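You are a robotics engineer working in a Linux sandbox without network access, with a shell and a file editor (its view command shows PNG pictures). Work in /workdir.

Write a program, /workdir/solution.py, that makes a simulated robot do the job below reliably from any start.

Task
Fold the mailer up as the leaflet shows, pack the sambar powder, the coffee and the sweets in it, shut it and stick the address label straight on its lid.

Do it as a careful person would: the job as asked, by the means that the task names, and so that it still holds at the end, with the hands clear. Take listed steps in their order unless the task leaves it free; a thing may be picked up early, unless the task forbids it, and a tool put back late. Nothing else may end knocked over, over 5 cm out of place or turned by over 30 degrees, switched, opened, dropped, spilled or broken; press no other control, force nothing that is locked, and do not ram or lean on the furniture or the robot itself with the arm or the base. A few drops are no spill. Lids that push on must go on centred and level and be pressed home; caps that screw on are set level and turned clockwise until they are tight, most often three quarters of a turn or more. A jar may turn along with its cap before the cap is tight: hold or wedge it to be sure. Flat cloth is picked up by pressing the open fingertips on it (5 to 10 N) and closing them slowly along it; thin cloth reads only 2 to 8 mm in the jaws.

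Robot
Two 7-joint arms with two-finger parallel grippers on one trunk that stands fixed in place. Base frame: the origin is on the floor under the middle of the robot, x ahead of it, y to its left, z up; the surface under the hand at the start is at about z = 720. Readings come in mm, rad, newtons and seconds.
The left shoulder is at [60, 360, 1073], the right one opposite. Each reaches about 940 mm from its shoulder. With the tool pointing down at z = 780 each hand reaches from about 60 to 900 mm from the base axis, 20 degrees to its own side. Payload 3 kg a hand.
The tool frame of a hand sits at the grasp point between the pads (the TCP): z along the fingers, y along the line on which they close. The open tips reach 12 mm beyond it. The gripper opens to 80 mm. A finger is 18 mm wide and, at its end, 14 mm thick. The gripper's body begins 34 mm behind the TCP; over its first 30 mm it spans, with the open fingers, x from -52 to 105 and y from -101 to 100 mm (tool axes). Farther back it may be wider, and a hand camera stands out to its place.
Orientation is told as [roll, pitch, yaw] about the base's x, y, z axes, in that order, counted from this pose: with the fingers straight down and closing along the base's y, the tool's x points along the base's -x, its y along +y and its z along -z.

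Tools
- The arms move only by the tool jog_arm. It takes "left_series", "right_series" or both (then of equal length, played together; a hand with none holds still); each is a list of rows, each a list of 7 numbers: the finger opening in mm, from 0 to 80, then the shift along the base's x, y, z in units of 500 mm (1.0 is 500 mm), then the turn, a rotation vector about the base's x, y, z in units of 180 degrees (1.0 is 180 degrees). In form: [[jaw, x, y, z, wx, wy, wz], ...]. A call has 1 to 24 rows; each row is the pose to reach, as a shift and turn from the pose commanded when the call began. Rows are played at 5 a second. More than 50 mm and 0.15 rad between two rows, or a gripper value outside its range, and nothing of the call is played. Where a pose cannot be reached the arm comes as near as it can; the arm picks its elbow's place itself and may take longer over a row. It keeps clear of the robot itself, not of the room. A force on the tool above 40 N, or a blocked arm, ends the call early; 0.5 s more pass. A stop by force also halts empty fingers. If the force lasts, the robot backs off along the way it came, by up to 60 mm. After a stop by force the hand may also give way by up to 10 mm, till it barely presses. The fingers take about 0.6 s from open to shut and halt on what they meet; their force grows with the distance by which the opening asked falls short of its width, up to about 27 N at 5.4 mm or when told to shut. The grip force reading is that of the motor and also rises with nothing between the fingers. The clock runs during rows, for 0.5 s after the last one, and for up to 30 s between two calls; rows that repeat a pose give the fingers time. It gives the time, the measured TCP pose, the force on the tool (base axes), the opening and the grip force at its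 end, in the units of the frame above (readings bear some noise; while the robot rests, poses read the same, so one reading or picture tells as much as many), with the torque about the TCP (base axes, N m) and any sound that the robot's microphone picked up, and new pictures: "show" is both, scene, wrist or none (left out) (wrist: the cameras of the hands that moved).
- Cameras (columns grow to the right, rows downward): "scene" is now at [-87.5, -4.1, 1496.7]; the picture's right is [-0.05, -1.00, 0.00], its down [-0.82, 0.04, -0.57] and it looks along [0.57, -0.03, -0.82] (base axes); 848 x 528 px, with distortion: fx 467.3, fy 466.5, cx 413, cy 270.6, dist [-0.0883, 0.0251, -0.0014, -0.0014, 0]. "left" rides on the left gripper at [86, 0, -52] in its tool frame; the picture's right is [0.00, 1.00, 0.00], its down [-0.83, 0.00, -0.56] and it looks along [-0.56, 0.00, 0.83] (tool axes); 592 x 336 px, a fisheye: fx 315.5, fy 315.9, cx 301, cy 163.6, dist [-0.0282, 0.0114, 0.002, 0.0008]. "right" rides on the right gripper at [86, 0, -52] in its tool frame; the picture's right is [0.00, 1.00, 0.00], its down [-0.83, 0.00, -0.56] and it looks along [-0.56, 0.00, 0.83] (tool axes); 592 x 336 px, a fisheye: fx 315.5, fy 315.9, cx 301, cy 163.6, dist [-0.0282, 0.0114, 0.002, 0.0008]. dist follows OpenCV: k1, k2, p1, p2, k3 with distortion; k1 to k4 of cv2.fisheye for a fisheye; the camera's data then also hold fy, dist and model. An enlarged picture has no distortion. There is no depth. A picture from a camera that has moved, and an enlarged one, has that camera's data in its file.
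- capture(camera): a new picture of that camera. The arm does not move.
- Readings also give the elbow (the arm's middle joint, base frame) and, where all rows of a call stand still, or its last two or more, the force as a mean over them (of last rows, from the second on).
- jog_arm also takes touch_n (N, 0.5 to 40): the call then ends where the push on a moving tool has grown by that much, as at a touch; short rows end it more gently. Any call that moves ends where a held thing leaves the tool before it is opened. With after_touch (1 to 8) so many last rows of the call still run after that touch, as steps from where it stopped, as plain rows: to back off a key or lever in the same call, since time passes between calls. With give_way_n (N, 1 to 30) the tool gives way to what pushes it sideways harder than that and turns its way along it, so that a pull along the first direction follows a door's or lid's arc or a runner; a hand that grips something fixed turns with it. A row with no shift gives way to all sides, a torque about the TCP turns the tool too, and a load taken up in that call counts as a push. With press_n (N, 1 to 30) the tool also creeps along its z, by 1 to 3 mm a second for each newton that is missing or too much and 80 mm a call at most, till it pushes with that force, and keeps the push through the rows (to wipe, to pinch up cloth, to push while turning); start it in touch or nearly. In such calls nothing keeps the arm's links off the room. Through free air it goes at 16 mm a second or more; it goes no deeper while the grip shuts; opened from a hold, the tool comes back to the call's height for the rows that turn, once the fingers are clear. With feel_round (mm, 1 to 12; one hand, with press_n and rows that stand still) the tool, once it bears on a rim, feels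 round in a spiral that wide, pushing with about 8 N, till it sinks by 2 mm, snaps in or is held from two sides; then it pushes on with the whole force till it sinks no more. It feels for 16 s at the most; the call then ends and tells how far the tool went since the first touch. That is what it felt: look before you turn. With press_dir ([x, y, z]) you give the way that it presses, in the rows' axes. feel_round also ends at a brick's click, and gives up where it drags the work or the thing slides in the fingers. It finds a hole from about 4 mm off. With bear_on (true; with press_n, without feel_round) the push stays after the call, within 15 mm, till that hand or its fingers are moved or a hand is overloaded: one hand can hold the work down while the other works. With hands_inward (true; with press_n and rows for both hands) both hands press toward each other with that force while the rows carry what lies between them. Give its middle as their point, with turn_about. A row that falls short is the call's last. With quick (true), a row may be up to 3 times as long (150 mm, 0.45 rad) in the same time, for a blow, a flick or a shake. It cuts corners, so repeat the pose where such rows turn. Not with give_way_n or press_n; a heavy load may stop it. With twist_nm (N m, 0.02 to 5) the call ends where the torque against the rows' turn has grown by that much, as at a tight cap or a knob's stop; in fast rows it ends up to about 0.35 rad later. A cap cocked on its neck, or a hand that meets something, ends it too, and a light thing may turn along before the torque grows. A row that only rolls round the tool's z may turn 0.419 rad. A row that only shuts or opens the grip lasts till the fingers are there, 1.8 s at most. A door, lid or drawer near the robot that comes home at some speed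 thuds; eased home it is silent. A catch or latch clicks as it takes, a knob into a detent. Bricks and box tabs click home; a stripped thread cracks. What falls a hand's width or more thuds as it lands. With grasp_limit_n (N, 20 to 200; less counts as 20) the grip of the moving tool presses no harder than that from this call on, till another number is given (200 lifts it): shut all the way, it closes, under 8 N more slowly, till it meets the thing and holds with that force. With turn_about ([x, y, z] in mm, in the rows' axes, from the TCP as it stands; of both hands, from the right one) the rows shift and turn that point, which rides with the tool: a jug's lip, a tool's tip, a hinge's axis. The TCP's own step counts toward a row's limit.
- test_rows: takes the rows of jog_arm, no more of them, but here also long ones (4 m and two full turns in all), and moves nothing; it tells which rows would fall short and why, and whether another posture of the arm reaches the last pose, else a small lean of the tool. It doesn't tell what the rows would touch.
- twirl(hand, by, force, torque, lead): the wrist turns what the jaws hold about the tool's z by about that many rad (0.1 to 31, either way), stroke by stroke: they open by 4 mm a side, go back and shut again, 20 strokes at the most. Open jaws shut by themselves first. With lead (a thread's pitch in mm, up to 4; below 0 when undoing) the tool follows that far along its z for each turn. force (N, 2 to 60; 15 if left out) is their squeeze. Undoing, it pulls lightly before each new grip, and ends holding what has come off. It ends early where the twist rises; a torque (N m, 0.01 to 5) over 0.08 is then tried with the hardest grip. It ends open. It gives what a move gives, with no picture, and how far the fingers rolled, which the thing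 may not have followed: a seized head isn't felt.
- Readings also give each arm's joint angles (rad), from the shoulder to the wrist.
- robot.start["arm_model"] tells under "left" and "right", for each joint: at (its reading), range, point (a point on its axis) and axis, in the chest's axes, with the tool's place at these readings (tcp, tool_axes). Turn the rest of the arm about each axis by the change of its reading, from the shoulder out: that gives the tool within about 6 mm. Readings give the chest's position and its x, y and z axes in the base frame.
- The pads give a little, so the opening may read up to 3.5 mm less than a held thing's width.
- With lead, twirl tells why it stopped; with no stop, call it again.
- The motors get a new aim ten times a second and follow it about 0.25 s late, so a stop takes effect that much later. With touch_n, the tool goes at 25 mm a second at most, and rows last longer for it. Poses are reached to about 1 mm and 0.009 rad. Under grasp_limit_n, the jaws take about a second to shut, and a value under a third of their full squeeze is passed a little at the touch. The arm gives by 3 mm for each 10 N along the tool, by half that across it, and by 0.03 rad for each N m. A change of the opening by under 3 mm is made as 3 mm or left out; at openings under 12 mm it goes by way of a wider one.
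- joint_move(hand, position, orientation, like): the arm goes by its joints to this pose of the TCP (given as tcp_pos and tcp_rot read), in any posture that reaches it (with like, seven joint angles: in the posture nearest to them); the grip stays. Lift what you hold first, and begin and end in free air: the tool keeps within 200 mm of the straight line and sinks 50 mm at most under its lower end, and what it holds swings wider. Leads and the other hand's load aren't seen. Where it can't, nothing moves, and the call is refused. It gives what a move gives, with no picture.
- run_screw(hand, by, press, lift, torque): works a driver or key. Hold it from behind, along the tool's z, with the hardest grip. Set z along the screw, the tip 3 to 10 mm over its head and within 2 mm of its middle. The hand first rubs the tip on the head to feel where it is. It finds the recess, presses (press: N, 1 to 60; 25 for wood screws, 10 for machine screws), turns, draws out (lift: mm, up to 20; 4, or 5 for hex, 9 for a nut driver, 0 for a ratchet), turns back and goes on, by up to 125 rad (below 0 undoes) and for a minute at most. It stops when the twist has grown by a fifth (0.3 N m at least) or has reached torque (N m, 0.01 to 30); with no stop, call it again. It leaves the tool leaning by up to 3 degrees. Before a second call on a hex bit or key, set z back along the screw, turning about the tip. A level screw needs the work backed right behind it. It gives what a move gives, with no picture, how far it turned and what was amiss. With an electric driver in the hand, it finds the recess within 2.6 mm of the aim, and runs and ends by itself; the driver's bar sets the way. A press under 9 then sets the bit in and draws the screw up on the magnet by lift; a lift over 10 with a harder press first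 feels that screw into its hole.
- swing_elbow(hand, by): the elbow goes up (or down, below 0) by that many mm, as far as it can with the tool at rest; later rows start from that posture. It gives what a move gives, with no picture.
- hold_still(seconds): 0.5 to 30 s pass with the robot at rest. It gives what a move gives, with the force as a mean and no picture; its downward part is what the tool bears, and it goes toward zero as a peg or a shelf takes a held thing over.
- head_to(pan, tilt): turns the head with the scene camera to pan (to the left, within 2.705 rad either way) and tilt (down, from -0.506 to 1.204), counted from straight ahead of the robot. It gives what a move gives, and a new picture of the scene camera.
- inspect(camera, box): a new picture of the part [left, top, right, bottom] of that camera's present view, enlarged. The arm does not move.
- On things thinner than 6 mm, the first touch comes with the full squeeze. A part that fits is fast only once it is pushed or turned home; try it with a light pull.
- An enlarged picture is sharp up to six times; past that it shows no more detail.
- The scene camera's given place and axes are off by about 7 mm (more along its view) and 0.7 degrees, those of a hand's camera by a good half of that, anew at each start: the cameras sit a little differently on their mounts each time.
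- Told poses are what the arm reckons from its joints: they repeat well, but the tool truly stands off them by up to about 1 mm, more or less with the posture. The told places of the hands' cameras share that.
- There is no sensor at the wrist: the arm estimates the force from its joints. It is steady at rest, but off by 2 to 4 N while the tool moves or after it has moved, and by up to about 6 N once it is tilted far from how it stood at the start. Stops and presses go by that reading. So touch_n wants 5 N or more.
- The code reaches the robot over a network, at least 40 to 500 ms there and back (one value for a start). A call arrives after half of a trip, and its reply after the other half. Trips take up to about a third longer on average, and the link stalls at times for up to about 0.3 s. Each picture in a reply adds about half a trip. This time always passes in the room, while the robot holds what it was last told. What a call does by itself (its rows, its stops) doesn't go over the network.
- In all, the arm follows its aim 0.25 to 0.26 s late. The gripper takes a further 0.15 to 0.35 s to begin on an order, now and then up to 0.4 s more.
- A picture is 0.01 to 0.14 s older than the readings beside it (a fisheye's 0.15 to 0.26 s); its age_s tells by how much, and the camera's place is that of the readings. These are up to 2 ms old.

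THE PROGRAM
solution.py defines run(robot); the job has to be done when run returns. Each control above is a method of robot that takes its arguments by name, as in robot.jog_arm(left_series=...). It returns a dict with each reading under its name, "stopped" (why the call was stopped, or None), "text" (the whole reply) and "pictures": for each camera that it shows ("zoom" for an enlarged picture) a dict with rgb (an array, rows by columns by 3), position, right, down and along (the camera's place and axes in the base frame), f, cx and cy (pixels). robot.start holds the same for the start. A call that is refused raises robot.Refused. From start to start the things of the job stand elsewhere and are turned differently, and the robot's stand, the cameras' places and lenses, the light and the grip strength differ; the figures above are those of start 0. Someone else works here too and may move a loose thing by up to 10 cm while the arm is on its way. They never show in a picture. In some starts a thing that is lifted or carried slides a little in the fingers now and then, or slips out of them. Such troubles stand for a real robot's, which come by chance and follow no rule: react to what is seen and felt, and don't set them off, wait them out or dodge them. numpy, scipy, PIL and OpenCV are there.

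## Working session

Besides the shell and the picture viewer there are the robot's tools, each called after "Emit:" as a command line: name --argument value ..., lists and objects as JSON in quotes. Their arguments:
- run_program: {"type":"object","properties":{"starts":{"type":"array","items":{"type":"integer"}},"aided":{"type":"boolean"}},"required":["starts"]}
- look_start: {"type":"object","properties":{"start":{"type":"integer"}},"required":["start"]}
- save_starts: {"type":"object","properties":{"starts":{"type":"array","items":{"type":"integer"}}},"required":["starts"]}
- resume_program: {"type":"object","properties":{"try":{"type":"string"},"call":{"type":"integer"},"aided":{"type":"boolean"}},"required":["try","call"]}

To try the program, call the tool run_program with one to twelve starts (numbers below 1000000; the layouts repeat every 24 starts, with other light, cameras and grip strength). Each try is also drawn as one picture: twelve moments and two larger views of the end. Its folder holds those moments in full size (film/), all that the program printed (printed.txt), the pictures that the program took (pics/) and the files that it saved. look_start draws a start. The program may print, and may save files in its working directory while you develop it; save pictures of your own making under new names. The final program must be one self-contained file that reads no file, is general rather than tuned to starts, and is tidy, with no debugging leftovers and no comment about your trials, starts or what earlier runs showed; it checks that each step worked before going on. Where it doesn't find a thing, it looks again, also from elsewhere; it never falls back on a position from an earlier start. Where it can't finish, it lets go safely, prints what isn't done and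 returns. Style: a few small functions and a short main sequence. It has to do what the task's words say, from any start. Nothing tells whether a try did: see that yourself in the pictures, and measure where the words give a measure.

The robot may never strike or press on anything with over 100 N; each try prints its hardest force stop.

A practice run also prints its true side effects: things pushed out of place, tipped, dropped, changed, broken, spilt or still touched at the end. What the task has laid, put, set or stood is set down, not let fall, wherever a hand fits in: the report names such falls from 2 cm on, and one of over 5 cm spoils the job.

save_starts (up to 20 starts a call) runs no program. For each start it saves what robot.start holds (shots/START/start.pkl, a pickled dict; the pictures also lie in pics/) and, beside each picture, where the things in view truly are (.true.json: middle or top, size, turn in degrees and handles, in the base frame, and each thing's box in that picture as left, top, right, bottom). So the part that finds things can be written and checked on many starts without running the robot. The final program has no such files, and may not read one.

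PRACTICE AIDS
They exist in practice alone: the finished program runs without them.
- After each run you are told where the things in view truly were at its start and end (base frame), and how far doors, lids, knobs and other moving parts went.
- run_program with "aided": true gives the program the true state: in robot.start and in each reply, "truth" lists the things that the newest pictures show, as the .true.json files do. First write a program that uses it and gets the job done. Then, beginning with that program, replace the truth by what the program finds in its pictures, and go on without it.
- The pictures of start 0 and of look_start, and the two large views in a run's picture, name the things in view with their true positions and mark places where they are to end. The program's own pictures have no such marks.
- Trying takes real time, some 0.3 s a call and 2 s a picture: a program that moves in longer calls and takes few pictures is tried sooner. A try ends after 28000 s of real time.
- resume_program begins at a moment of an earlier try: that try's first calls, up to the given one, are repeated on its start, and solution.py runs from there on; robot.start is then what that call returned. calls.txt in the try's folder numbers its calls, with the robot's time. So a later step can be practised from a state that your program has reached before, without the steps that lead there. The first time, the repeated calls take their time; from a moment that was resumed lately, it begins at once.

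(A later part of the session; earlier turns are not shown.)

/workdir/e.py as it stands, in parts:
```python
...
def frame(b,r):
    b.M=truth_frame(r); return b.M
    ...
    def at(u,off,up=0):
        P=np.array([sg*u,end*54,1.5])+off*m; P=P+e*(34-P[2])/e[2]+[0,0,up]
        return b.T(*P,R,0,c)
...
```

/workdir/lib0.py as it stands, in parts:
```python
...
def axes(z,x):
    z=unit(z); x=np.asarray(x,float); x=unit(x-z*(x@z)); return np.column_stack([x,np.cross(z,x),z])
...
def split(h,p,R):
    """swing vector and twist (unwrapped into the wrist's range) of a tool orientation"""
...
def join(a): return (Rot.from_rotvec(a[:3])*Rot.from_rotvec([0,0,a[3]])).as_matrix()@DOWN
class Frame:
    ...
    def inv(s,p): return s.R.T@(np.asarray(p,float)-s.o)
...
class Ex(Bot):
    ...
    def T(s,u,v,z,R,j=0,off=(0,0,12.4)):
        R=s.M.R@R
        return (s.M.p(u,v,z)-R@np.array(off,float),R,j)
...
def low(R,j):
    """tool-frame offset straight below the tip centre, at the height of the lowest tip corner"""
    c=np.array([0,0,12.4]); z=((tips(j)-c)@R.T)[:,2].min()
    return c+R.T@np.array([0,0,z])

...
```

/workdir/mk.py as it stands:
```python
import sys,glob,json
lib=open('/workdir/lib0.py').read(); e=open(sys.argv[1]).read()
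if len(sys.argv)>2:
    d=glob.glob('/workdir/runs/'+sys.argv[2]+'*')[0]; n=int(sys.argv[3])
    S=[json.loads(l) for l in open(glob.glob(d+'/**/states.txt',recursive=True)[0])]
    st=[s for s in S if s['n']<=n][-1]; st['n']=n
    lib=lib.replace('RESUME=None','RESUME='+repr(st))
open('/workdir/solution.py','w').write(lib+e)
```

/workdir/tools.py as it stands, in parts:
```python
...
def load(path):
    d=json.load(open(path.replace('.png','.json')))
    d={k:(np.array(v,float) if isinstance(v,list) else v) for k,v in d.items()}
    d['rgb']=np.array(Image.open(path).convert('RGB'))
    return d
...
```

View /workdir/v/a.png

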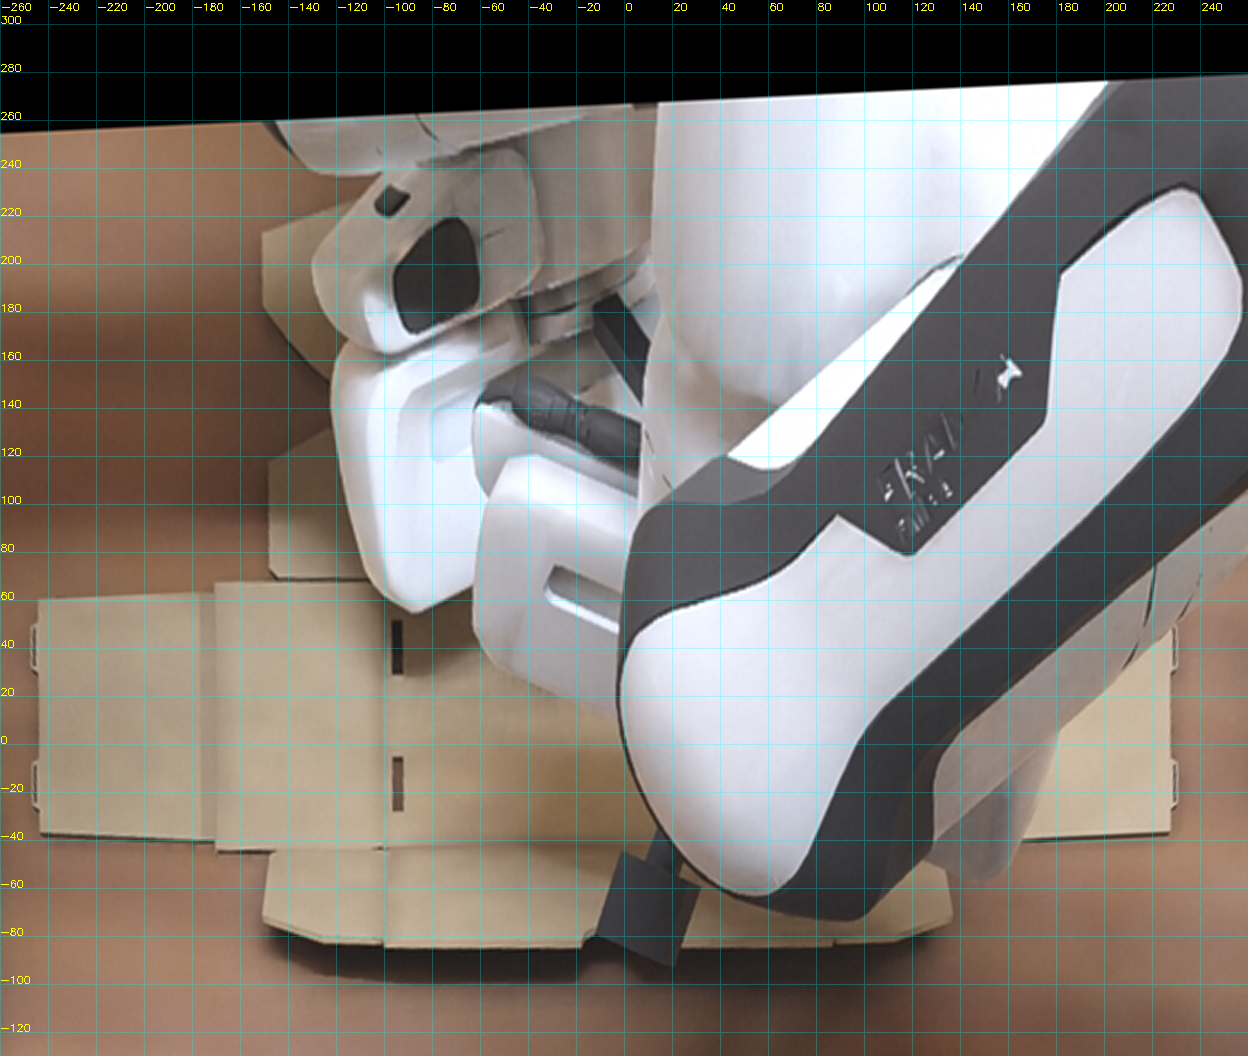

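```bash
mkdir -p /workdir/old && cd /workdir && mv e[0-9]*.py e.py x0.py x1.py x2.py x3.py old/ && cp lib0.py mk.py old/
cat > p0_core.py <<'E'
"""Fold a mailer, pack three cartons in it, shut it and stick the address label on its lid.

Lengths are in mm and angles in degrees. The mailer's frame has its origin on the table under the
middle of the base, u to the right, v toward the lid and z up.
"""
from collections import namedtuple

import cv2
import numpy as np
from scipy import ndimage, optimize
from scipy.spatial.transform import Rotation

TABLE = 720.0
X, Y, Z = np.eye(3)
SIDE = {'right': 1, 'left': -1}
OTHER = {'right': 'left', 'left': 'right'}


class Trouble(Exception):
    """A step did not come out as it should."""


# ---------------------------------------------------------------- poses and motion

DOWN = np.diag([-1.0, 1.0, -1.0])                                # tool axes at zero roll, pitch and yaw
UPRIGHT = np.array([[0.0, -1, 0], [-1, 0, 0], [0, 0, -1]])       # jaws close along u, camera toward -v
TIP, THICK = 12.4, 13.5                                          # a fingertip's reach and thickness
FAST, BRISK, SLOW, CREEP = 45.0, 15.0, 5.0, 1.5                  # mm a row

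Way = namedtuple('Way', 'p R jaw step')


def rot(axis, angle):
    return Rotation.from_rotvec(np.radians(angle) * np.asarray(axis, float)).as_matrix()


def arc(angle):
    return np.array([np.cos(np.radians(angle)), np.sin(np.radians(angle))])


def attitude(yaw=0.0, to_u=0.0, to_v=0.0):
    """The upright hand, turned by yaw and then leaning toward +u and +v."""
    return rot(X, -to_v) @ rot(Y, to_u) @ rot(Z, yaw) @ UPRIGHT


def foremost(R, way, jaw=0.0):
    """The point of the fingertips, in tool axes, that lies farthest along a direction."""
    corners = np.array([[x, y * (jaw / 2 + THICK), TIP] for x in (-9, 9) for y in (-1, 1)])
    reach = corners @ R.T @ np.asarray(way, float)
    return corners[reach > reach.max() - 0.01].mean(0)


def between(keys, step):
    """Rows of numbers that lead from key row to key row, changing by no more than step."""
    keys = np.array(keys, float)
    rows = [keys[0]]
    for a, b in zip(keys, keys[1:]):
        rows += list(np.linspace(a, b, int(np.ceil(np.abs(b - a).max() / step)) + 1)[1:])
    return rows


class Frame:
    """A level frame on the table. With side -1 it is mirrored, so that one plan serves both hands."""

    def __init__(self, x, y, yaw, side=1):
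        self.pose, self.side = np.array([x, y, yaw], float), side
        self.origin = np.array([x, y, TABLE])
        self.axes = rot(Z, yaw) @ np.diag([side, 1.0, 1.0])

    def of(self, hand):
        return Frame(*self.pose, SIDE[hand])

    def world(self, points):
        return self.origin + np.asarray(points, float) @ self.axes.T

    def local(self, points):
        return (np.asarray(points, float) - self.origin) @ self.axes

    def way(self, point, R, jaw=0.0, step=FAST, tool=(0, 0, TIP)):
        """The waypoint that puts a point of the tool on a point of this frame."""
        return Way(self.world(np.asarray(point, float) - R @ np.asarray(tool, float)),
                   self.axes @ R @ np.diag([1.0, self.side, 1.0]), jaw, step)


def swing_twist(hand, way):
    """An orientation as a lean and a twist, the twist counted within the wrist's range."""
    along = way.R[:, 2]
    lean = Rotation.align_vectors([along], [-Z])[0]
    flat = lean.inv().as_matrix() @ way.R @ DOWN
    wrist = way.p - 207 * along
    middle = np.arctan2(wrist[1] + 360 * SIDE[hand], wrist[0] - 60) + SIDE[hand] * np.pi / 4
    twist = (np.arctan2(flat[1, 0], flat[0, 0]) - middle + np.pi) % (2 * np.pi) - np.pi + middle
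    return np.r_[lean.as_rotvec(), twist]


def rows_between(hand, a, b):
    """Poses from waypoint a to b, close enough together for jog_arm."""
    first, last = swing_twist(hand, a), swing_twist(hand, b)
    count = max(1, int(np.ceil(np.linalg.norm(b.p - a.p) / b.step - 1e-6)))
    while True:
        parts = np.linspace(0, 1, count + 1)
        angles = first + np.outer(parts, last - first)
        turns = Rotation.from_rotvec(angles[:, :3]) * Rotation.from_rotvec(np.outer(angles[:, 3], Z))
        if (turns[1:] * turns[:-1].inv()).magnitude().max() < 0.147:
            return [Way(a.p + f * (b.p - a.p), R @ DOWN, a.jaw + f * (b.jaw - a.jaw), b.step)
                    for f, R in zip(parts[1:], turns.as_matrix()[1:])]
        count += 1


class Arms:
    """Plays waypoints and keeps what each hand was last told and what the robot last replied."""

    def __init__(self, robot):
        self.robot, self.reply, self.heard = robot, robot.start, ''
        self.at = {hand: self.measured(hand, self.gap(hand)) for hand in SIDE}

    def gap(self, hand):
        return float(self.reply[hand + '_finger_gap'])

    def force(self, hand):
        return np.array(self.reply[hand + '_force'], float)

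    def measured(self, hand, jaw):
        R = Rotation.from_euler('xyz', self.reply[hand + '_tcp_rot']).as_matrix() @ DOWN
        return Way(np.array(self.reply[hand + '_tcp_pos'], float), R, jaw, FAST)

    def jaws(self, hand, *openings):
        return [self.at[hand]._replace(jaw=jaw) for jaw in openings]

    def raised(self, hand, by, step=FAST):
        return self.at[hand]._replace(p=self.at[hand].p + by * Z, step=step)

    def wait(self, seconds):
        self.reply = self.robot.hold_still(seconds=seconds)

    def move(self, hand, ways, **options):
        self.move_both({hand: ways}, **options)

    def move_both(self, plans, **options):
        rows = {hand: [row for a, b in zip([self.at[hand]] + ways, ways) for row in rows_between(hand, a, b)]
                for hand, ways in plans.items()}
        count, done = max(map(len, rows.values())), 0
        rows = {hand: r + r[-1:] * (count - len(r)) for hand, r in rows.items()}
        while done < count:
            done += self.play({hand: r[done:done + 24] for hand, r in rows.items()}, options)

    def play(self, rows, options):
        """One call of jog_arm; gives the number of rows that are dealt with."""
        series = {hand + '_series': [
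            [float(np.clip(w.jaw, 0, 80)), *map(float, (w.p - self.at[hand].p) / 500),
             *map(float, Rotation.from_matrix(w.R @ self.at[hand].R.T).as_rotvec() / np.pi)] for w in ways]
            for hand, ways in rows.items()}
        self.reply = self.robot.jog_arm(**series, **options)
        stopped, text = self.reply['stopped'], self.reply['text']
        self.heard += text
        if not stopped and 'out of reach' not in text:
            self.at.update({hand: ways[-1] for hand, ways in rows.items()})
            return 24
        self.at.update({hand: self.measured(hand, self.gap(hand)) for hand in rows})
        if stopped and 'left the tool' in stopped:
            return int(stopped.split('row')[1].split()[0])
        raise Trouble(stopped or 'a pose is out of reach')
E
cat > p1_model.py <<'E'


# ---------------------------------------------------------------- the mailer's shape

def both_halves(outline):
    return outline + [(-u, v) for u, v in reversed(outline)]


def make_panels():
    """For each panel of the flat blank: its parent, a point of its crease, the crease's axis, its outline."""
    notch = [tuple(np.array([0, -121.5]) + 10 * arc(a)) for a in (0, 36, 72)]
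    corner = [tuple(np.array([53, 266]) + 25 * arc(a)) for a in (0, 22, 45, 68, 90)]
    ear = [(90, 57), (136, 57), (139, 60), (139, 106), (115, 119.5), (90, 119.5)]
    wing = [(81.3, 125), (100, 130), (120, 143), (143, 168), (143, 200), (81.3, 222)]
    panels = {
        'base': (None, (0, 0), X, both_halves([(93, -54), (93, 54)])),
        'front': ('base', (0, -54), -X, both_halves([(90, -54), (90, -121.5)] + notch)),
        'back': ('base', (0, 54), X, both_halves([(90, 54), (90, 122.3)])),
        'lid': ('back', (0, 122.3), X, both_halves([(81.3, 122.3), (81.3, 226.8)])),
        'tuck': ('lid', (0, 226.8), X, both_halves([(78, 226.8)] + corner))}
    for hand, s in SIDE.items():
        for name, parent, outline in (
                ('front ear', 'front', [(u, -v) for u, v in ear]), ('back ear', 'back', ear), ('wing', 'lid', wing),
                ('outer', 'base', [(93, -56), (162, -56), (162, 56), (93, 56)]),
                ('top', hand + ' outer', [(162, -52), (169, -52), (169, 52), (162, 52)]),
                ('inner', hand + ' top', [(169, -52), (237, -49), (237, 49), (169, 52)])):
            panels[f'{hand} {name}'] = (parent, (s * outline[0][0], 0), -s * Y, [(s * u, v) for u, v in outline])
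    return panels


PANELS = make_panels()


def panel_poses(folds):
    """For each panel, the rotation and shift that take it from the flat blank to its folded place."""
    poses = {None: (np.eye(3), np.zeros(3))}
    for name, (parent, point, axis, _) in PANELS.items():
        R, t = poses[parent]
        turn, pivot = rot(axis, folds.get(name, 0.0)), np.r_[point, 1.5]
        poses[name] = (R @ turn, t + R @ (pivot - turn @ pivot))
    return poses
E
cat > chk.py <<'E'
"""offline clearance + arm checks"""
exec(open('/workdir/p0_core.py').read()); exec(open('/workdir/p1_model.py').read())
import pickle
_S={}
for n,(par,pt,ax,ol) in PANELS.items():
    ol=np.array(ol,float); P=[]
    for a,b in zip(ol,np.roll(ol,-1,0)): P+=list(np.linspace(a,b,int(np.linalg.norm(b-a)/1.5)+2))
    lo,hi=ol.min(0),ol.max(0)
    P+=[(u,v) for u in np.arange(lo[0],hi[0],3) for v in np.arange(lo[1],hi[1],3) if cv2.pointPolygonTest(ol.astype(np.float32),(float(u),float(v)),False)>0]
    _S[n]=np.c_[np.array(P),np.full(len(P),1.5)]
def sbox(q,lo,hi):
    d=np.maximum(np.array(lo)-q,q-np.array(hi)); return np.linalg.norm(np.maximum(d,0),axis=1)+np.minimum(d.max(1),0)
BOX={'palm':[((-21,-101,-60),(21,101,-34)),((-31,-101,-100),(31,101,-60))],'block':[((-52,-16,-82),(-28,16,-45))],'cam':[((75,-16,-85),(108,16,-50)),((25,-7,-85),(75,7,-58))]}
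def sdf(q,j):
    o={k:np.min([sbox(q,*b) for b in B],0) for k,B in BOX.items()}
    for nm,s in(('fout',-1),('fin',1)):
        y=s*q[:,1]-j/2; d=np.c_[np.abs(q[:,0])-9,np.maximum(-y,(y-13.5-0.31*(12.4-q[:,2]))*0.955),np.maximum(q[:,2]-12.4,-34-q[:,2])]
        o[nm]=np.linalg.norm(np.maximum(d,0),axis=1)+np.minimum(d.max(1),0)
    d=np.c_[np.hypot(q[:,0],q[:,1])-np.where(q[:,2]<-150,55,44),np.maximum(q[:,2]+100,-290-q[:,2])]
    o['wrist']=np.linalg.norm(np.maximum(d,0),axis=1)+np.minimum(d.max(1),0)
    return o
def hand_pts(j):
    P=[(x,y,z) for B in BOX.values() for lo,hi in B for x in(lo[0],hi[0]) for y in(lo[1],hi[1]) for z in(lo[2],hi[2])]
    return np.array(P,float)
F0=Frame(0,0,0)
def clear(w,folds,T=None,lim=10,F=F0,label=''):
    """w: world waypoint in frame F; T: extra (R,t) on the mailer"""
    po=panel_poses(folds); out=[]
    for n in PANELS:
        R,t=po[n]; P=_S[n]@R.T+t
        if T: P=P@T[0].T+T[1]
        q=(F.world(P)-w.p)@w.R
        for k,d in sdf(q,w.jaw).items():
            if d.min()-1.5<lim: out.append((d.min()-1.5,k,n))
    H=F.local(hand_pts(w.jaw)@w.R.T+w.p); low=H[H[:,2]<80]
    print(label,f'zmin {H[:,2].min():.0f} umax(z<80) {low[:,0].max() if len(low) else 0:.0f} |',', '.join(f'{k}-{n.replace("right ","R").replace("left ","L")} {d:.0f}' for d,k,n in sorted(out)))
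AM=pickle.load(open('/workdir/shots/5/start.pkl','rb'))['arm_model']
def fk(hand,q):
    m=AM[hand]; R=np.eye(3); t=np.zeros(3); A=[];P=[]
    for i in range(7):
        a=R@np.array(m['axis'][i]); p=R@np.array(m['point'][i])+t; A.append(a); P.append(p)
        Q=Rotation.from_rotvec(a*(q[i]-m['at'][i])).as_matrix(); R=Q@R; t=Q@(t-p)+p
    tcp=R@np.array(m['tcp'])+t; A=np.array(A); P=np.array(P)
    return tcp+[0,0,1073],R@np.array(m['tool_axes']).T,np.vstack([np.cross(A,tcp-P).T/300,A.T]),P+[0,0,1073]
def ik(hand,w,q,n=30):
    rg=np.array(AM[hand]['range']); q=np.array(q,float)
    for i in range(n):
        p,R,J,_=fk(hand,q); e=np.r_[(w.p-p)/300,Rotation.from_matrix(w.R@R.T).as_rotvec()]
        if np.linalg.norm(e)<1e-3: break
        q=np.clip(q+J.T@np.linalg.solve(J@J.T+0.002*np.eye(6),e*min(1,0.2/np.linalg.norm(e))),rg[:,0],rg[:,1])
    return q,np.linalg.norm(e)*300
E
python3 -c "
import scipy;print(scipy.__version__)
from chk import *
print(swing_twist('right',Frame(480,0,-90).way((0,0,50),attitude(30,20,10))))
print(swing_twist('right',Frame(480,0,-90).way((0,0,50),attitude())), Frame(480,0,-90).way((0,0,50),attitude()).R)
"; grep -h "left the tool" -r runs/04*/calls.txt | head -3; head -c 600 runs/042_start5/calls.txt
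```

```text
1.16.1
[0.35078521 0.16735768 0.         0.492748  ]
[0.00000000e+00 0.00000000e+00 0.00000000e+00 2.22044605e-16] [[-1.00000000e+00 -2.22044605e-16  0.00000000e+00]
 [-2.22044605e-16  1.00000000e+00  0.00000000e+00]
 [ 0.00000000e+00  0.00000000e+00 -1.00000000e+00]]
1 2.0 s jog_arm
2 4.4 s jog_arm
3 6.3 s jog_arm
4 7.6 s jog_arm
5 9.0 s jog_arm
6 10.6 s jog_arm
7 10.8 s inspect
8 12.8 s jog_arm
9 14.2 s jog_arm
10 16.3 s jog_arm
11 17.8 s jog_arm
12 19.2 s jog_arm
13 20.5 s jog_arm
14 22.9 s jog_arm
15 27.0 s jog_arm
16 28.7 s jog_arm
17 28.9 s inspect
18 31.1 s jog_arm
19 34.6 s jog_arm
20 38.0 s jog_arm
21 38.2 s inspect
22 69.0 s hold_still
23 71.8 s jog_arm
24 73.3 s jog_arm
25 75.2 s jog_arm
26 78.0 s jog_arm
27 78.2 s inspect
28 81.4 s jog_arm
29 83.2 s jog_arm
30 85.9 s jog_arm
31 87.4 s jog_arm
32 89.4 s jog_arm
33 90.5 s jog_arm
34 93.6 s jog_arm
```

```bash
cd /workdir; cat >> chk.py <<'E'
def kids(name):
    out=[name]
    for n,v in PANELS.items():
        if v[0] in out: out.append(n)
    return out
def settle(w,folds,name,hi,lo,T=None):
    for a in np.arange(hi,lo,-0.5):
        f=dict(folds); f[name]=a; po=panel_poses(f)
        P=np.vstack([_S[n]@po[n][0].T+po[n][1] for n in kids(name)])
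        if T: P=P@T[0].T+T[1]
        if min(d.min() for d in sdf((F0.world(P)-w.p)@w.R,w.jaw).values())<1.5: break
    return f,a
E
cat > t1.py <<'E'
from chk import *
def behind(F,angle,r,u,yaw,to_u,to_v,jaw,step=FAST):
    c,s=arc(angle)
    return F.way((u,54+r*c+1.5*s,1.5+r*s-1.5*c),attitude(yaw,to_u,to_v),jaw,step,(9,-jaw/2,TIP))
K=[(5,192,58,0,35,0,80),(30,195,55,-10,35,0,80),(60,203,50,-15,35,10,80),(90,207,40,-15,20,25,60),(110,207,15,-10,0,30,0),(127,205,-10,0,0,30,0),(131,85,-10,0,0,28,0),(135,64,-10,0,0,25,0),(144,64,-10,0,0,22,0)]
for k in K+[(129,150,-10,0,0,29,0),(45,199,52,-12,35,5,80),(75,205,45,-15,28,18,70)]:
    w=behind(F0,*k); f,a=settle(w,{'front':80,'lid':12},'back',k[0]+15,k[0]-15); clear(w,f,label=f'{k[:2]} BW={a}',lim=15)
R=rot(Y,-15); T=(R,np.array([-93,0,0])-R@[-93,0,0])
for u in(110,80,58): clear(behind(F0,5,192,u,0,35,0,80),{'front':85,'left outer':15},T=T,label='rolled',lim=25)
print('holder')
R=attitude(90,15); w=F0.of('left').way((185,0,3),R,70,tool=foremost(R,-Z,70))
for a in (60,100,120,130,143): clear(w,{'front':80,'back':a,'lid':10},label=str(a),lim=25)
print('back ear')
def ear(F,psi,r,z,yaw,to_u,to_v,jaw,step=FAST):
    c,s=arc(psi)
    return F.way((90+r*c+1.5*s,57-r*s+1.5*c,z),attitude(yaw,to_u,to_v),jaw,step,(-9,-jaw/2,TIP))
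for k in [(-15,65,26,90,35,0,80),(-18,36,26,90,35,0,80),(0,34,26,88,35,0,80),(25,34,26,75,35,-5,50),(50,36,30,50,25,-15,25),(70,38,34,25,12,-20,20),(90,40,36,0,0,-20,20),(120,42,36,0,0,-20,20),(145,42,36,0,0,-22,20)]:
    w=ear(F0,*k); f,a=settle(w,{'front':78,'back':86,'lid':8},'right back ear',k[0]+15,max(-9,k[0]-15)-0.5); clear(w,f,label=f'{k[:2]} ear={a}',lim=15)
E
python3 t1.py
```

```text
(5, 192) BW=20.0 zmin 20 umax(z<80) 172 | palm-tuck -14, fin-tuck -6, cam-tuck -1, cam-lid 12
(30, 195) BW=45.0 zmin 98 umax(z<80) 0 | cam-tuck -8, palm-tuck 15
(60, 203) BW=54.0 zmin 174 umax(z<80) 0 | fout-tuck -0, palm-tuck 10
(90, 207) BW=83.0 zmin 220 umax(z<80) 0 | fout-tuck -1
(110, 207) BW=102.0 zmin 213 umax(z<80) 0 | fout-tuck -1, fin-tuck 0
(127, 205) BW=118.5 zmin 185 umax(z<80) 0 | fin-tuck -2, fout-tuck -2
(131, 85) BW=128.0 zmin 89 umax(z<80) 0 | fin-lid -1, fout-lid -1, fin-back 3, fout-back 3
(135, 64) BW=134.5 zmin 74 umax(z<80) 91 | fin-back -0, fout-back -0, fin-lid 3, fout-lid 3
(144, 64) BW=143.5 zmin 71 umax(z<80) 91 | fin-back -0, fout-back -0, fin-lid 3, fout-lid 3
(129, 150) BW=122.0 zmin 140 umax(z<80) 0 | fin-lid -1, fout-lid -1
(45, 199) BW=60.0 zmin 140 umax(z<80) 0 | cam-tuck -2
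(75, 205) BW=68.0 zmin 202 umax(z<80) 0 | fout-tuck -1, palm-tuck 12
rolled zmin 20 umax(z<80) 224 | cam-Rwing 19, fin-tuck 22
rolled zmin 20 umax(z<80) 194 | palm-Rwing 19, fout-tuck 22, palm-lid 24
rolled zmin 20 umax(z<80) 172 | fout-tuck 4, palm-lid 12, palm-tuck 13, palm-Rwing 14, fout-lid 17, fout-Rwing 22
holder
60 zmin 38 umax(z<80) -141 | fin-Linner 0, fout-Linner 0, fin-Ltop 4, fout-Ltop 4, fout-Louter 7, fin-Louter 7
100 zmin 38 umax(z<80) -141 | fin-Linner 0, fout-Linner 0, fin-Ltop 4, fout-Ltop 4, fout-Louter 7, fin-Louter 7, block-Lwing 11, wrist-Lwing 22
120 zmin 38 umax(z<80) -141 | fin-Linner 0, fout-Linner 0, block-Lwing 2, fin-Ltop 4, fout-Ltop 4, fout-Louter 7, fin-Louter 7, palm-Lwing 23, wrist-Lwing 25
130 zmin 38 umax(z<80) -141 | fin-Linner 0, fout-Linner 0, fin-Ltop 4, fout-Ltop 4, block-Lwing 5, fout-Louter 7, fin-Louter 7, palm-Lwing 21
143 zmin 38 umax(z<80) -141 | fin-Linner 0, fout-Linner 0, fin-Ltop 4, fout-Ltop 4, fout-Louter 7, fin-Louter 7, palm-Lwing 21, block-Lwing 22
back ear
(-15, 65) ear=-9.0 zmin 10 umax(z<80) 304 | fin-Rtop 13, fin-Rinner 13, fin-Router 14, block-Rwing 15
(-18, 36) ear=-9.0 zmin 10 umax(z<80) 275 | fout-Rback ear 3, block-Rwing 8, palm-Rwing 12, fin-Router 13, palm-Rback ear 15, palm-Rfront ear 15
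(0, 34) ear=0.0 zmin 11 umax(z<80) 275 | fout-Rback ear -0, palm-Rwing 12, fout-Router 13, palm-Rback ear 14, fin-Router 14, palm-Rfront ear 15
(25, 34) ear=22.5 zmin 10 umax(z<80) 268 | fout-Rback ear -0, palm-Rfront ear 6, cam-Rinner 10, fout-Router 12, palm-Rwing 13, palm-Rback ear 13
(50, 36) ear=48.5 zmin 28 umax(z<80) 239 | palm-Rfront ear -4, palm-front -1, fout-Rback ear -0, palm-Rwing 11, block-Rwing 12
(70, 38) ear=69.0 zmin 45 umax(z<80) 207 | palm-front -1, fout-Rback ear -0, cam-Rfront ear 9, block-Rwing 14
(90, 40) ear=89.5 zmin 55 umax(z<80) 182 | fout-Rback ear -0, cam-front 10, cam-Rfront ear 12
(120, 42) ear=120.0 zmin 55 umax(z<80) 161 | fout-Rback ear -0, cam-front 9, fin-Rback ear 14, block-lid 14, block-Rwing 15
(145, 42) ear=145.5 zmin 50 umax(z<80) 147 | fout-Rback ear -0, cam-front 1, block-lid 5, fin-Rback ear 12
```

```bash
cd /workdir; cat > t1.py <<'E'
from chk import *
print('back ear')
def ear(F,psi,r,z,turn,out,back,jaw,step=FAST):
    c,s=arc(psi)
    return F.way((90+r*c+1.5*s,57-r*s+1.5*c,z),rot(Z,-turn)@attitude(90,out,back),jaw,step,(-9,-jaw/2,TIP))
K=[(-20,62,110,0,30,0,80),(-20,55,40,0,30,0,80),(-20,38,32,0,30,0,80),(0,35,32,0,30,0,80),(25,35,32,15,30,10,55),(55,36,34,45,26,15,30),(90,39,38,90,18,10,20),(145,41,39,90,19,5,20)]
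for k in between(K,25):
    w=ear(F0,*k); f,a=settle(w,{'front':78,'back':88,'lid':8},'right back ear',k[0]+15,max(-9,k[0]-15)-0.5); clear(w,f,label=f'{k[:3].round()} ear={a}',lim=12)
print('front ear')
def fear(F,psi,r,z,yaw,to_u,to_v,jaw,step=FAST):
    c,s=arc(psi); R=attitude(yaw,to_u,to_v)
    return F.way((90+r*c+1.5*s,-59+r*s-1.5*c,z),R,jaw,step,(np.interp(psi,[80,100],[-9,9]),THICK,TIP))
K=[(-30,42,100,0,17,0,0),(-30,40,38,0,17,0,0),(0,34,38,0,17,0,0),(80,40,38,0,17,0,0),(100,34,38,0,17,0,0),(145,40,38,0,17,0,0)]
for fw in(78,90):
  for k in between(K,31):
    w=fear(F0,*k); f,a=settle(w,{'front':fw,'back':88,'lid':8,'right back ear':84},'right front ear',k[0]+25,max(0,k[0]-25)-0.5); clear(w,f,label=f'{k[:3].round()} ear={a:.0f}',lim=12)
print('side')
def side(F,al,r,to_u,jaw,step=FAST):
    c,s=arc(al)
    return F.way((93+r*c+1.5*s,-12,1.5+r*s-1.5*c),attitude(0,to_u),jaw,step,(0,-jaw/2,TIP))
base={'front':90,'back':86,'lid':8,'right back ear':90,'right front ear':90}
for k in between([(5,134,28,70),(20,130,25,70),(50,122,15,60),(75,118,8,40),(95,118,0,30)],15):
    w=side(F0,*k); f,a=settle(w,{**base,'right top':6,'right inner':4},'right outer',k[0]+(5 if k[0]<20 else 0),k[0]-15); clear(w,f,label=f'{k[:3].round()} out={a:.0f}',lim=15)
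E
python3 t1.py
```

```text
back ear
[-20.  62. 110.] ear=-9.0 zmin 106 umax(z<80) 0 | 
[-20.  60.  87.] ear=-9.0 zmin 82 umax(z<80) 0 | block-Rwing 5
[-20.  57.  63.] ear=-9.0 zmin 59 umax(z<80) 276 | block-Rwing -6
[-20.  55.  40.] ear=-9.0 zmin 36 umax(z<80) 291 | block-Rwing -4
[-20.  38.  32.] ear=-9.0 zmin 28 umax(z<80) 275 | block-Rwing 1, palm-Rwing 3, fout-Rback ear 6, wrist-Rwing 9
[ 0. 35. 32.] ear=-1.5 zmin 28 umax(z<80) 275 | fout-Rback ear -0, palm-Rwing 3
[25. 35. 32.] ear=21.5 zmin 30 umax(z<80) 265 | fout-Rback ear -0, block-Rwing 1, palm-Rwing 3, wrist-Rwing 8
[40. 36. 33.] ear=37.0 zmin 34 umax(z<80) 248 | fout-Rback ear -0, block-Rwing 1, palm-Rwing 5, wrist-Rwing 9
[55. 36. 34.] ear=52.5 zmin 38 umax(z<80) 227 | fout-Rback ear -0, block-Rwing 0, palm-Rwing 10
[72. 38. 36.] ear=71.5 zmin 48 umax(z<80) 218 | fout-Rback ear -0, block-Rwing 6, cam-Rfront ear 11
[90. 39. 38.] ear=90.5 zmin 57 umax(z<80) 191 | fout-Rback ear -0, block-lid 10, block-Rwing 10
[108.  40.  38.] ear=108.33333333333333 zmin 59 umax(z<80) 176 | fout-Rback ear -0, block-lid 9, block-Rwing 9, cam-front 11, fin-Rback ear 12
[127.  40.  39.] ear=128.16666666666666 zmin 59 umax(z<80) 163 | fout-Rback ear -0, block-lid 5, block-Rwing 5, cam-front 7, fin-Rback ear 9
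[145.  41.  39.] ear=146.0 zmin 59 umax(z<80) 152 | block-lid -3, fout-Rback ear -0, cam-front 1, block-Rwing 9, fin-Rback ear 9
front earTraceback (most recent call last):
  File "/workdir/t1.py", line 16, in <module>
    w=fear(F0,*k); f,a=settle(w,{'front':fw,'back':88,'lid':8,'right back ear':84},'right front ear',k[0]+25,max(0,k[0]-25)-0.5); clear(w,f,label=f'{k[:3].round()} ear={a:.0f}',lim=12)
                       ~~~~~~^^^^^^^^^^^^^^^^^^^^^^^^^^^^^^^^^^^^^^^^^^^^^^^^^^^^^^^^^^^^^^^^^^^^^^^^^^^^^^^^^^^^^^^^^^^^^^^^^^^
  File "/workdir/chk.py", line 63, in settle
    return f,a
           ^
UnboundLocalError: cannot access local variable 'f' where it is not associated with a value
```

```bash
cd /workdir; cat >> chk.py <<'E'
def cloud(folds):
    po=panel_poses(folds); return {n:F0.world(_S[n][::2]@po[n][0].T+po[n][1]) for n in PANELS}
def margin(w,C,push):
    """least clearance, not counting the pushing finger on its panel (which must not pierce it)"""
    A=np.vstack([P for n,P in C.items() if n!=push[1]]); q=(A-w.p)@w.R; q=q[np.abs(q[:,1])<130]
    m=min(d.min() for d in sdf(q,w.jaw).values())-1.5
    D=sdf((C[push[1]]-w.p)@w.R,w.jaw); pen=D.pop(push[0]).min()-1.5
    m=min(m,min(d.min() for k,d in D.items() if k[0]!='f')-1.5,F0.local(hand_pts(0)@w.R.T+w.p)[:,2].min()-10)
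    return m,pen
E
cat > t2.py <<'E'
from chk import *
def ear(F,psi,r,z,turn,out,back,jaw,step=FAST):
    c,s=arc(psi)
    return F.way((90+r*c+1.5*s,57-r*s+1.5*c,z),rot(Z,-turn)@attitude(90,out,back),jaw,step,(-9,-jaw/2,TIP))
x=np.array([26,0,35,0,80.])
for psi in(-15,0,25,50,70,90,120,145):
    C=cloud({'front':84,'back':88,'lid':8,'right back ear':max(psi,-9)}); x0=x.copy(); x0[1]=max(x0[1],min(90,psi*0.8))
    def f(x):
        m,pen=margin(ear(F0,psi,38,*x),C,('fout','right back ear'))
        return -min(m,14)+3*max(0,-pen-1)+0.0005*((x-x0)**2).sum()
    r=optimize.minimize(f,x0,method='Nelder-Mead',bounds=[(15,42),(-30,170),(-20,60),(-40,40),(0,80)],options=dict(maxfev=400,initial_simplex=np.vstack([x0,x0+np.diag([6,12,8,8,-20])]))); x=r.x
    clear(ear(F0,psi,38,*x),{'front':84,'back':88,'lid':8,'right back ear':max(psi,-9)},label=f'{psi} {x.round()}',lim=15)
E
time python3 t2.py; sed -i 's/k\[0\]+25,max(0,k\[0\]-25)/max(1,k[0]+25),max(0,k[0]-25)/' t1.py; python3 t1.py | sed -n '/front ear$/,$p'
```

```text
-15 [ 41. -30.  32. -10.  80.] zmin 23 umax(z<80) 286 | fout-Rback ear 6, palm-Rwing 13, block-Rwing 13, fin-Rinner 13
0 [42. -8. 37. -0. 78.] zmin 21 umax(z<80) 286 | fout-Rback ear 2, block-Rwing 11, palm-Rwing 11
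25 [42. 25. 37.  7. 61.] zmin 23 umax(z<80) 257 | fout-Rback ear 1, fin-Rfront ear 13, palm-Rwing 13, block-Rwing 13, palm-Rfront ear 13
50 [42. 43. 34. 15. 58.] zmin 31 umax(z<80) 224 | fout-Rback ear 1, fin-front 14, palm-Rfront ear 14, fin-Rfront ear 15
70 [41. 57. 33. 16. 58.] zmin 34 umax(z<80) 211 | fout-Rback ear 1, palm-front 14
90 [42. 73. 28. 21. 59.] zmin 41 umax(z<80) 191 | fout-Rback ear 0, cam-Rfront ear 14
120 [41. 89. 27. 29. 68.] zmin 33 umax(z<80) 167 | fout-Rback ear -1, block-lid 14, cam-front 14, palm-Rfront ear 14, block-Rwing 15
145 [41. 86. 33. 40. 80.] zmin 20 umax(z<80) 160 | fout-Rback ear -1, cam-front 9, block-lid 9, block-Rwing 9, palm-Rfront ear 12
front ear
[-30.  42. 100.] ear=0 zmin 111 umax(z<80) 0 | 
[-30.  41.  69.] ear=0 zmin 80 umax(z<80) 248 | 
[-30.  40.  38.] ear=0 zmin 49 umax(z<80) 255 | 
[ 0. 34. 38.] ear=12 zmin 49 umax(z<80) 255 | fin-Rfront ear -0, fout-Rfront ear 6
[27. 36. 38.] ear=36 zmin 49 umax(z<80) 254 | fin-Rfront ear -0
[53. 38. 38.] ear=59 zmin 49 umax(z<80) 245 | fin-Rfront ear -0
[80. 40. 38.] ear=82 zmin 49 umax(z<80) 229 | fin-Rfront ear -0
[100.  34.  38.] ear=99 zmin 49 umax(z<80) 216 | fin-Rfront ear -0
[122.  37.  38.] ear=120 zmin 49 umax(z<80) 202 | fin-Rfront ear -0, fout-Rfront ear 11
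[145.  40.  38.] ear=142 zmin 49 umax(z<80) 189 | fin-Rfront ear -0, fout-Rfront ear 7
[-30.  42. 100.] ear=0 zmin 111 umax(z<80) 0 | 
[-30.  41.  69.] ear=0 zmin 80 umax(z<80) 248 | 
[-30.  40.  38.] ear=0 zmin 49 umax(z<80) 255 | 
[ 0. 34. 38.] ear=0 zmin 49 umax(z<80) 255 | fin-Rfront ear 5, fout-Rfront ear 5
[27. 36. 38.] ear=19 zmin 49 umax(z<80) 254 | fin-Rfront ear -0, fout-Rfront ear 4
[53. 38. 38.] ear=48 zmin 49 umax(z<80) 245 | fin-Rfront ear -0, fout-Rfront ear 10
[80. 40. 38.] ear=78 zmin 49 umax(z<80) 229 | fin-Rfront ear -0
[100.  34.  38.] ear=102 zmin 49 umax(z<80) 216 | fin-Rfront ear -0
[122.  37.  38.] ear=127 zmin 49 umax(z<80) 202 | fin-Rfront ear -0, fout-Rfront ear 10
[145.  40.  38.] ear=151 zmin 49 umax(z<80) 189 | fin-Rfront ear -0, fout-Rfront ear 6, palm-front 9, palm-Rfront ear 10
side
[  5. 134.  28.] out=6 zmin 22 umax(z<80) 338 | fout-Rinner -1
[ 20. 130.  25.] out=20 zmin 59 umax(z<80) 295 | fout-Rinner -1
[ 35. 126.  20.] out=34 zmin 93 umax(z<80) 0 | fout-Rinner -1
[ 50. 122.  15.] out=48 zmin 120 umax(z<80) 0 | fout-Rinner -1
[ 62. 120.  12.] out=60 zmin 138 umax(z<80) 0 | fout-Rinner -0
[ 75. 118.   8.] out=71 zmin 150 umax(z<80) 0 | fout-Rinner -1
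[ 85. 118.   4.] out=81 zmin 159 umax(z<80) 0 | fout-Rinner -0, block-tuck 7, block-lid 11, block-Rwing 13
[ 95. 118.   0.] out=91 zmin 166 umax(z<80) 0 | fout-Rinner -0, block-tuck 7, block-lid 10, block-Rwing 12, wrist-tuck 14
real	0m13.154s
user	0m13.076s
sys	0m0.069s
```

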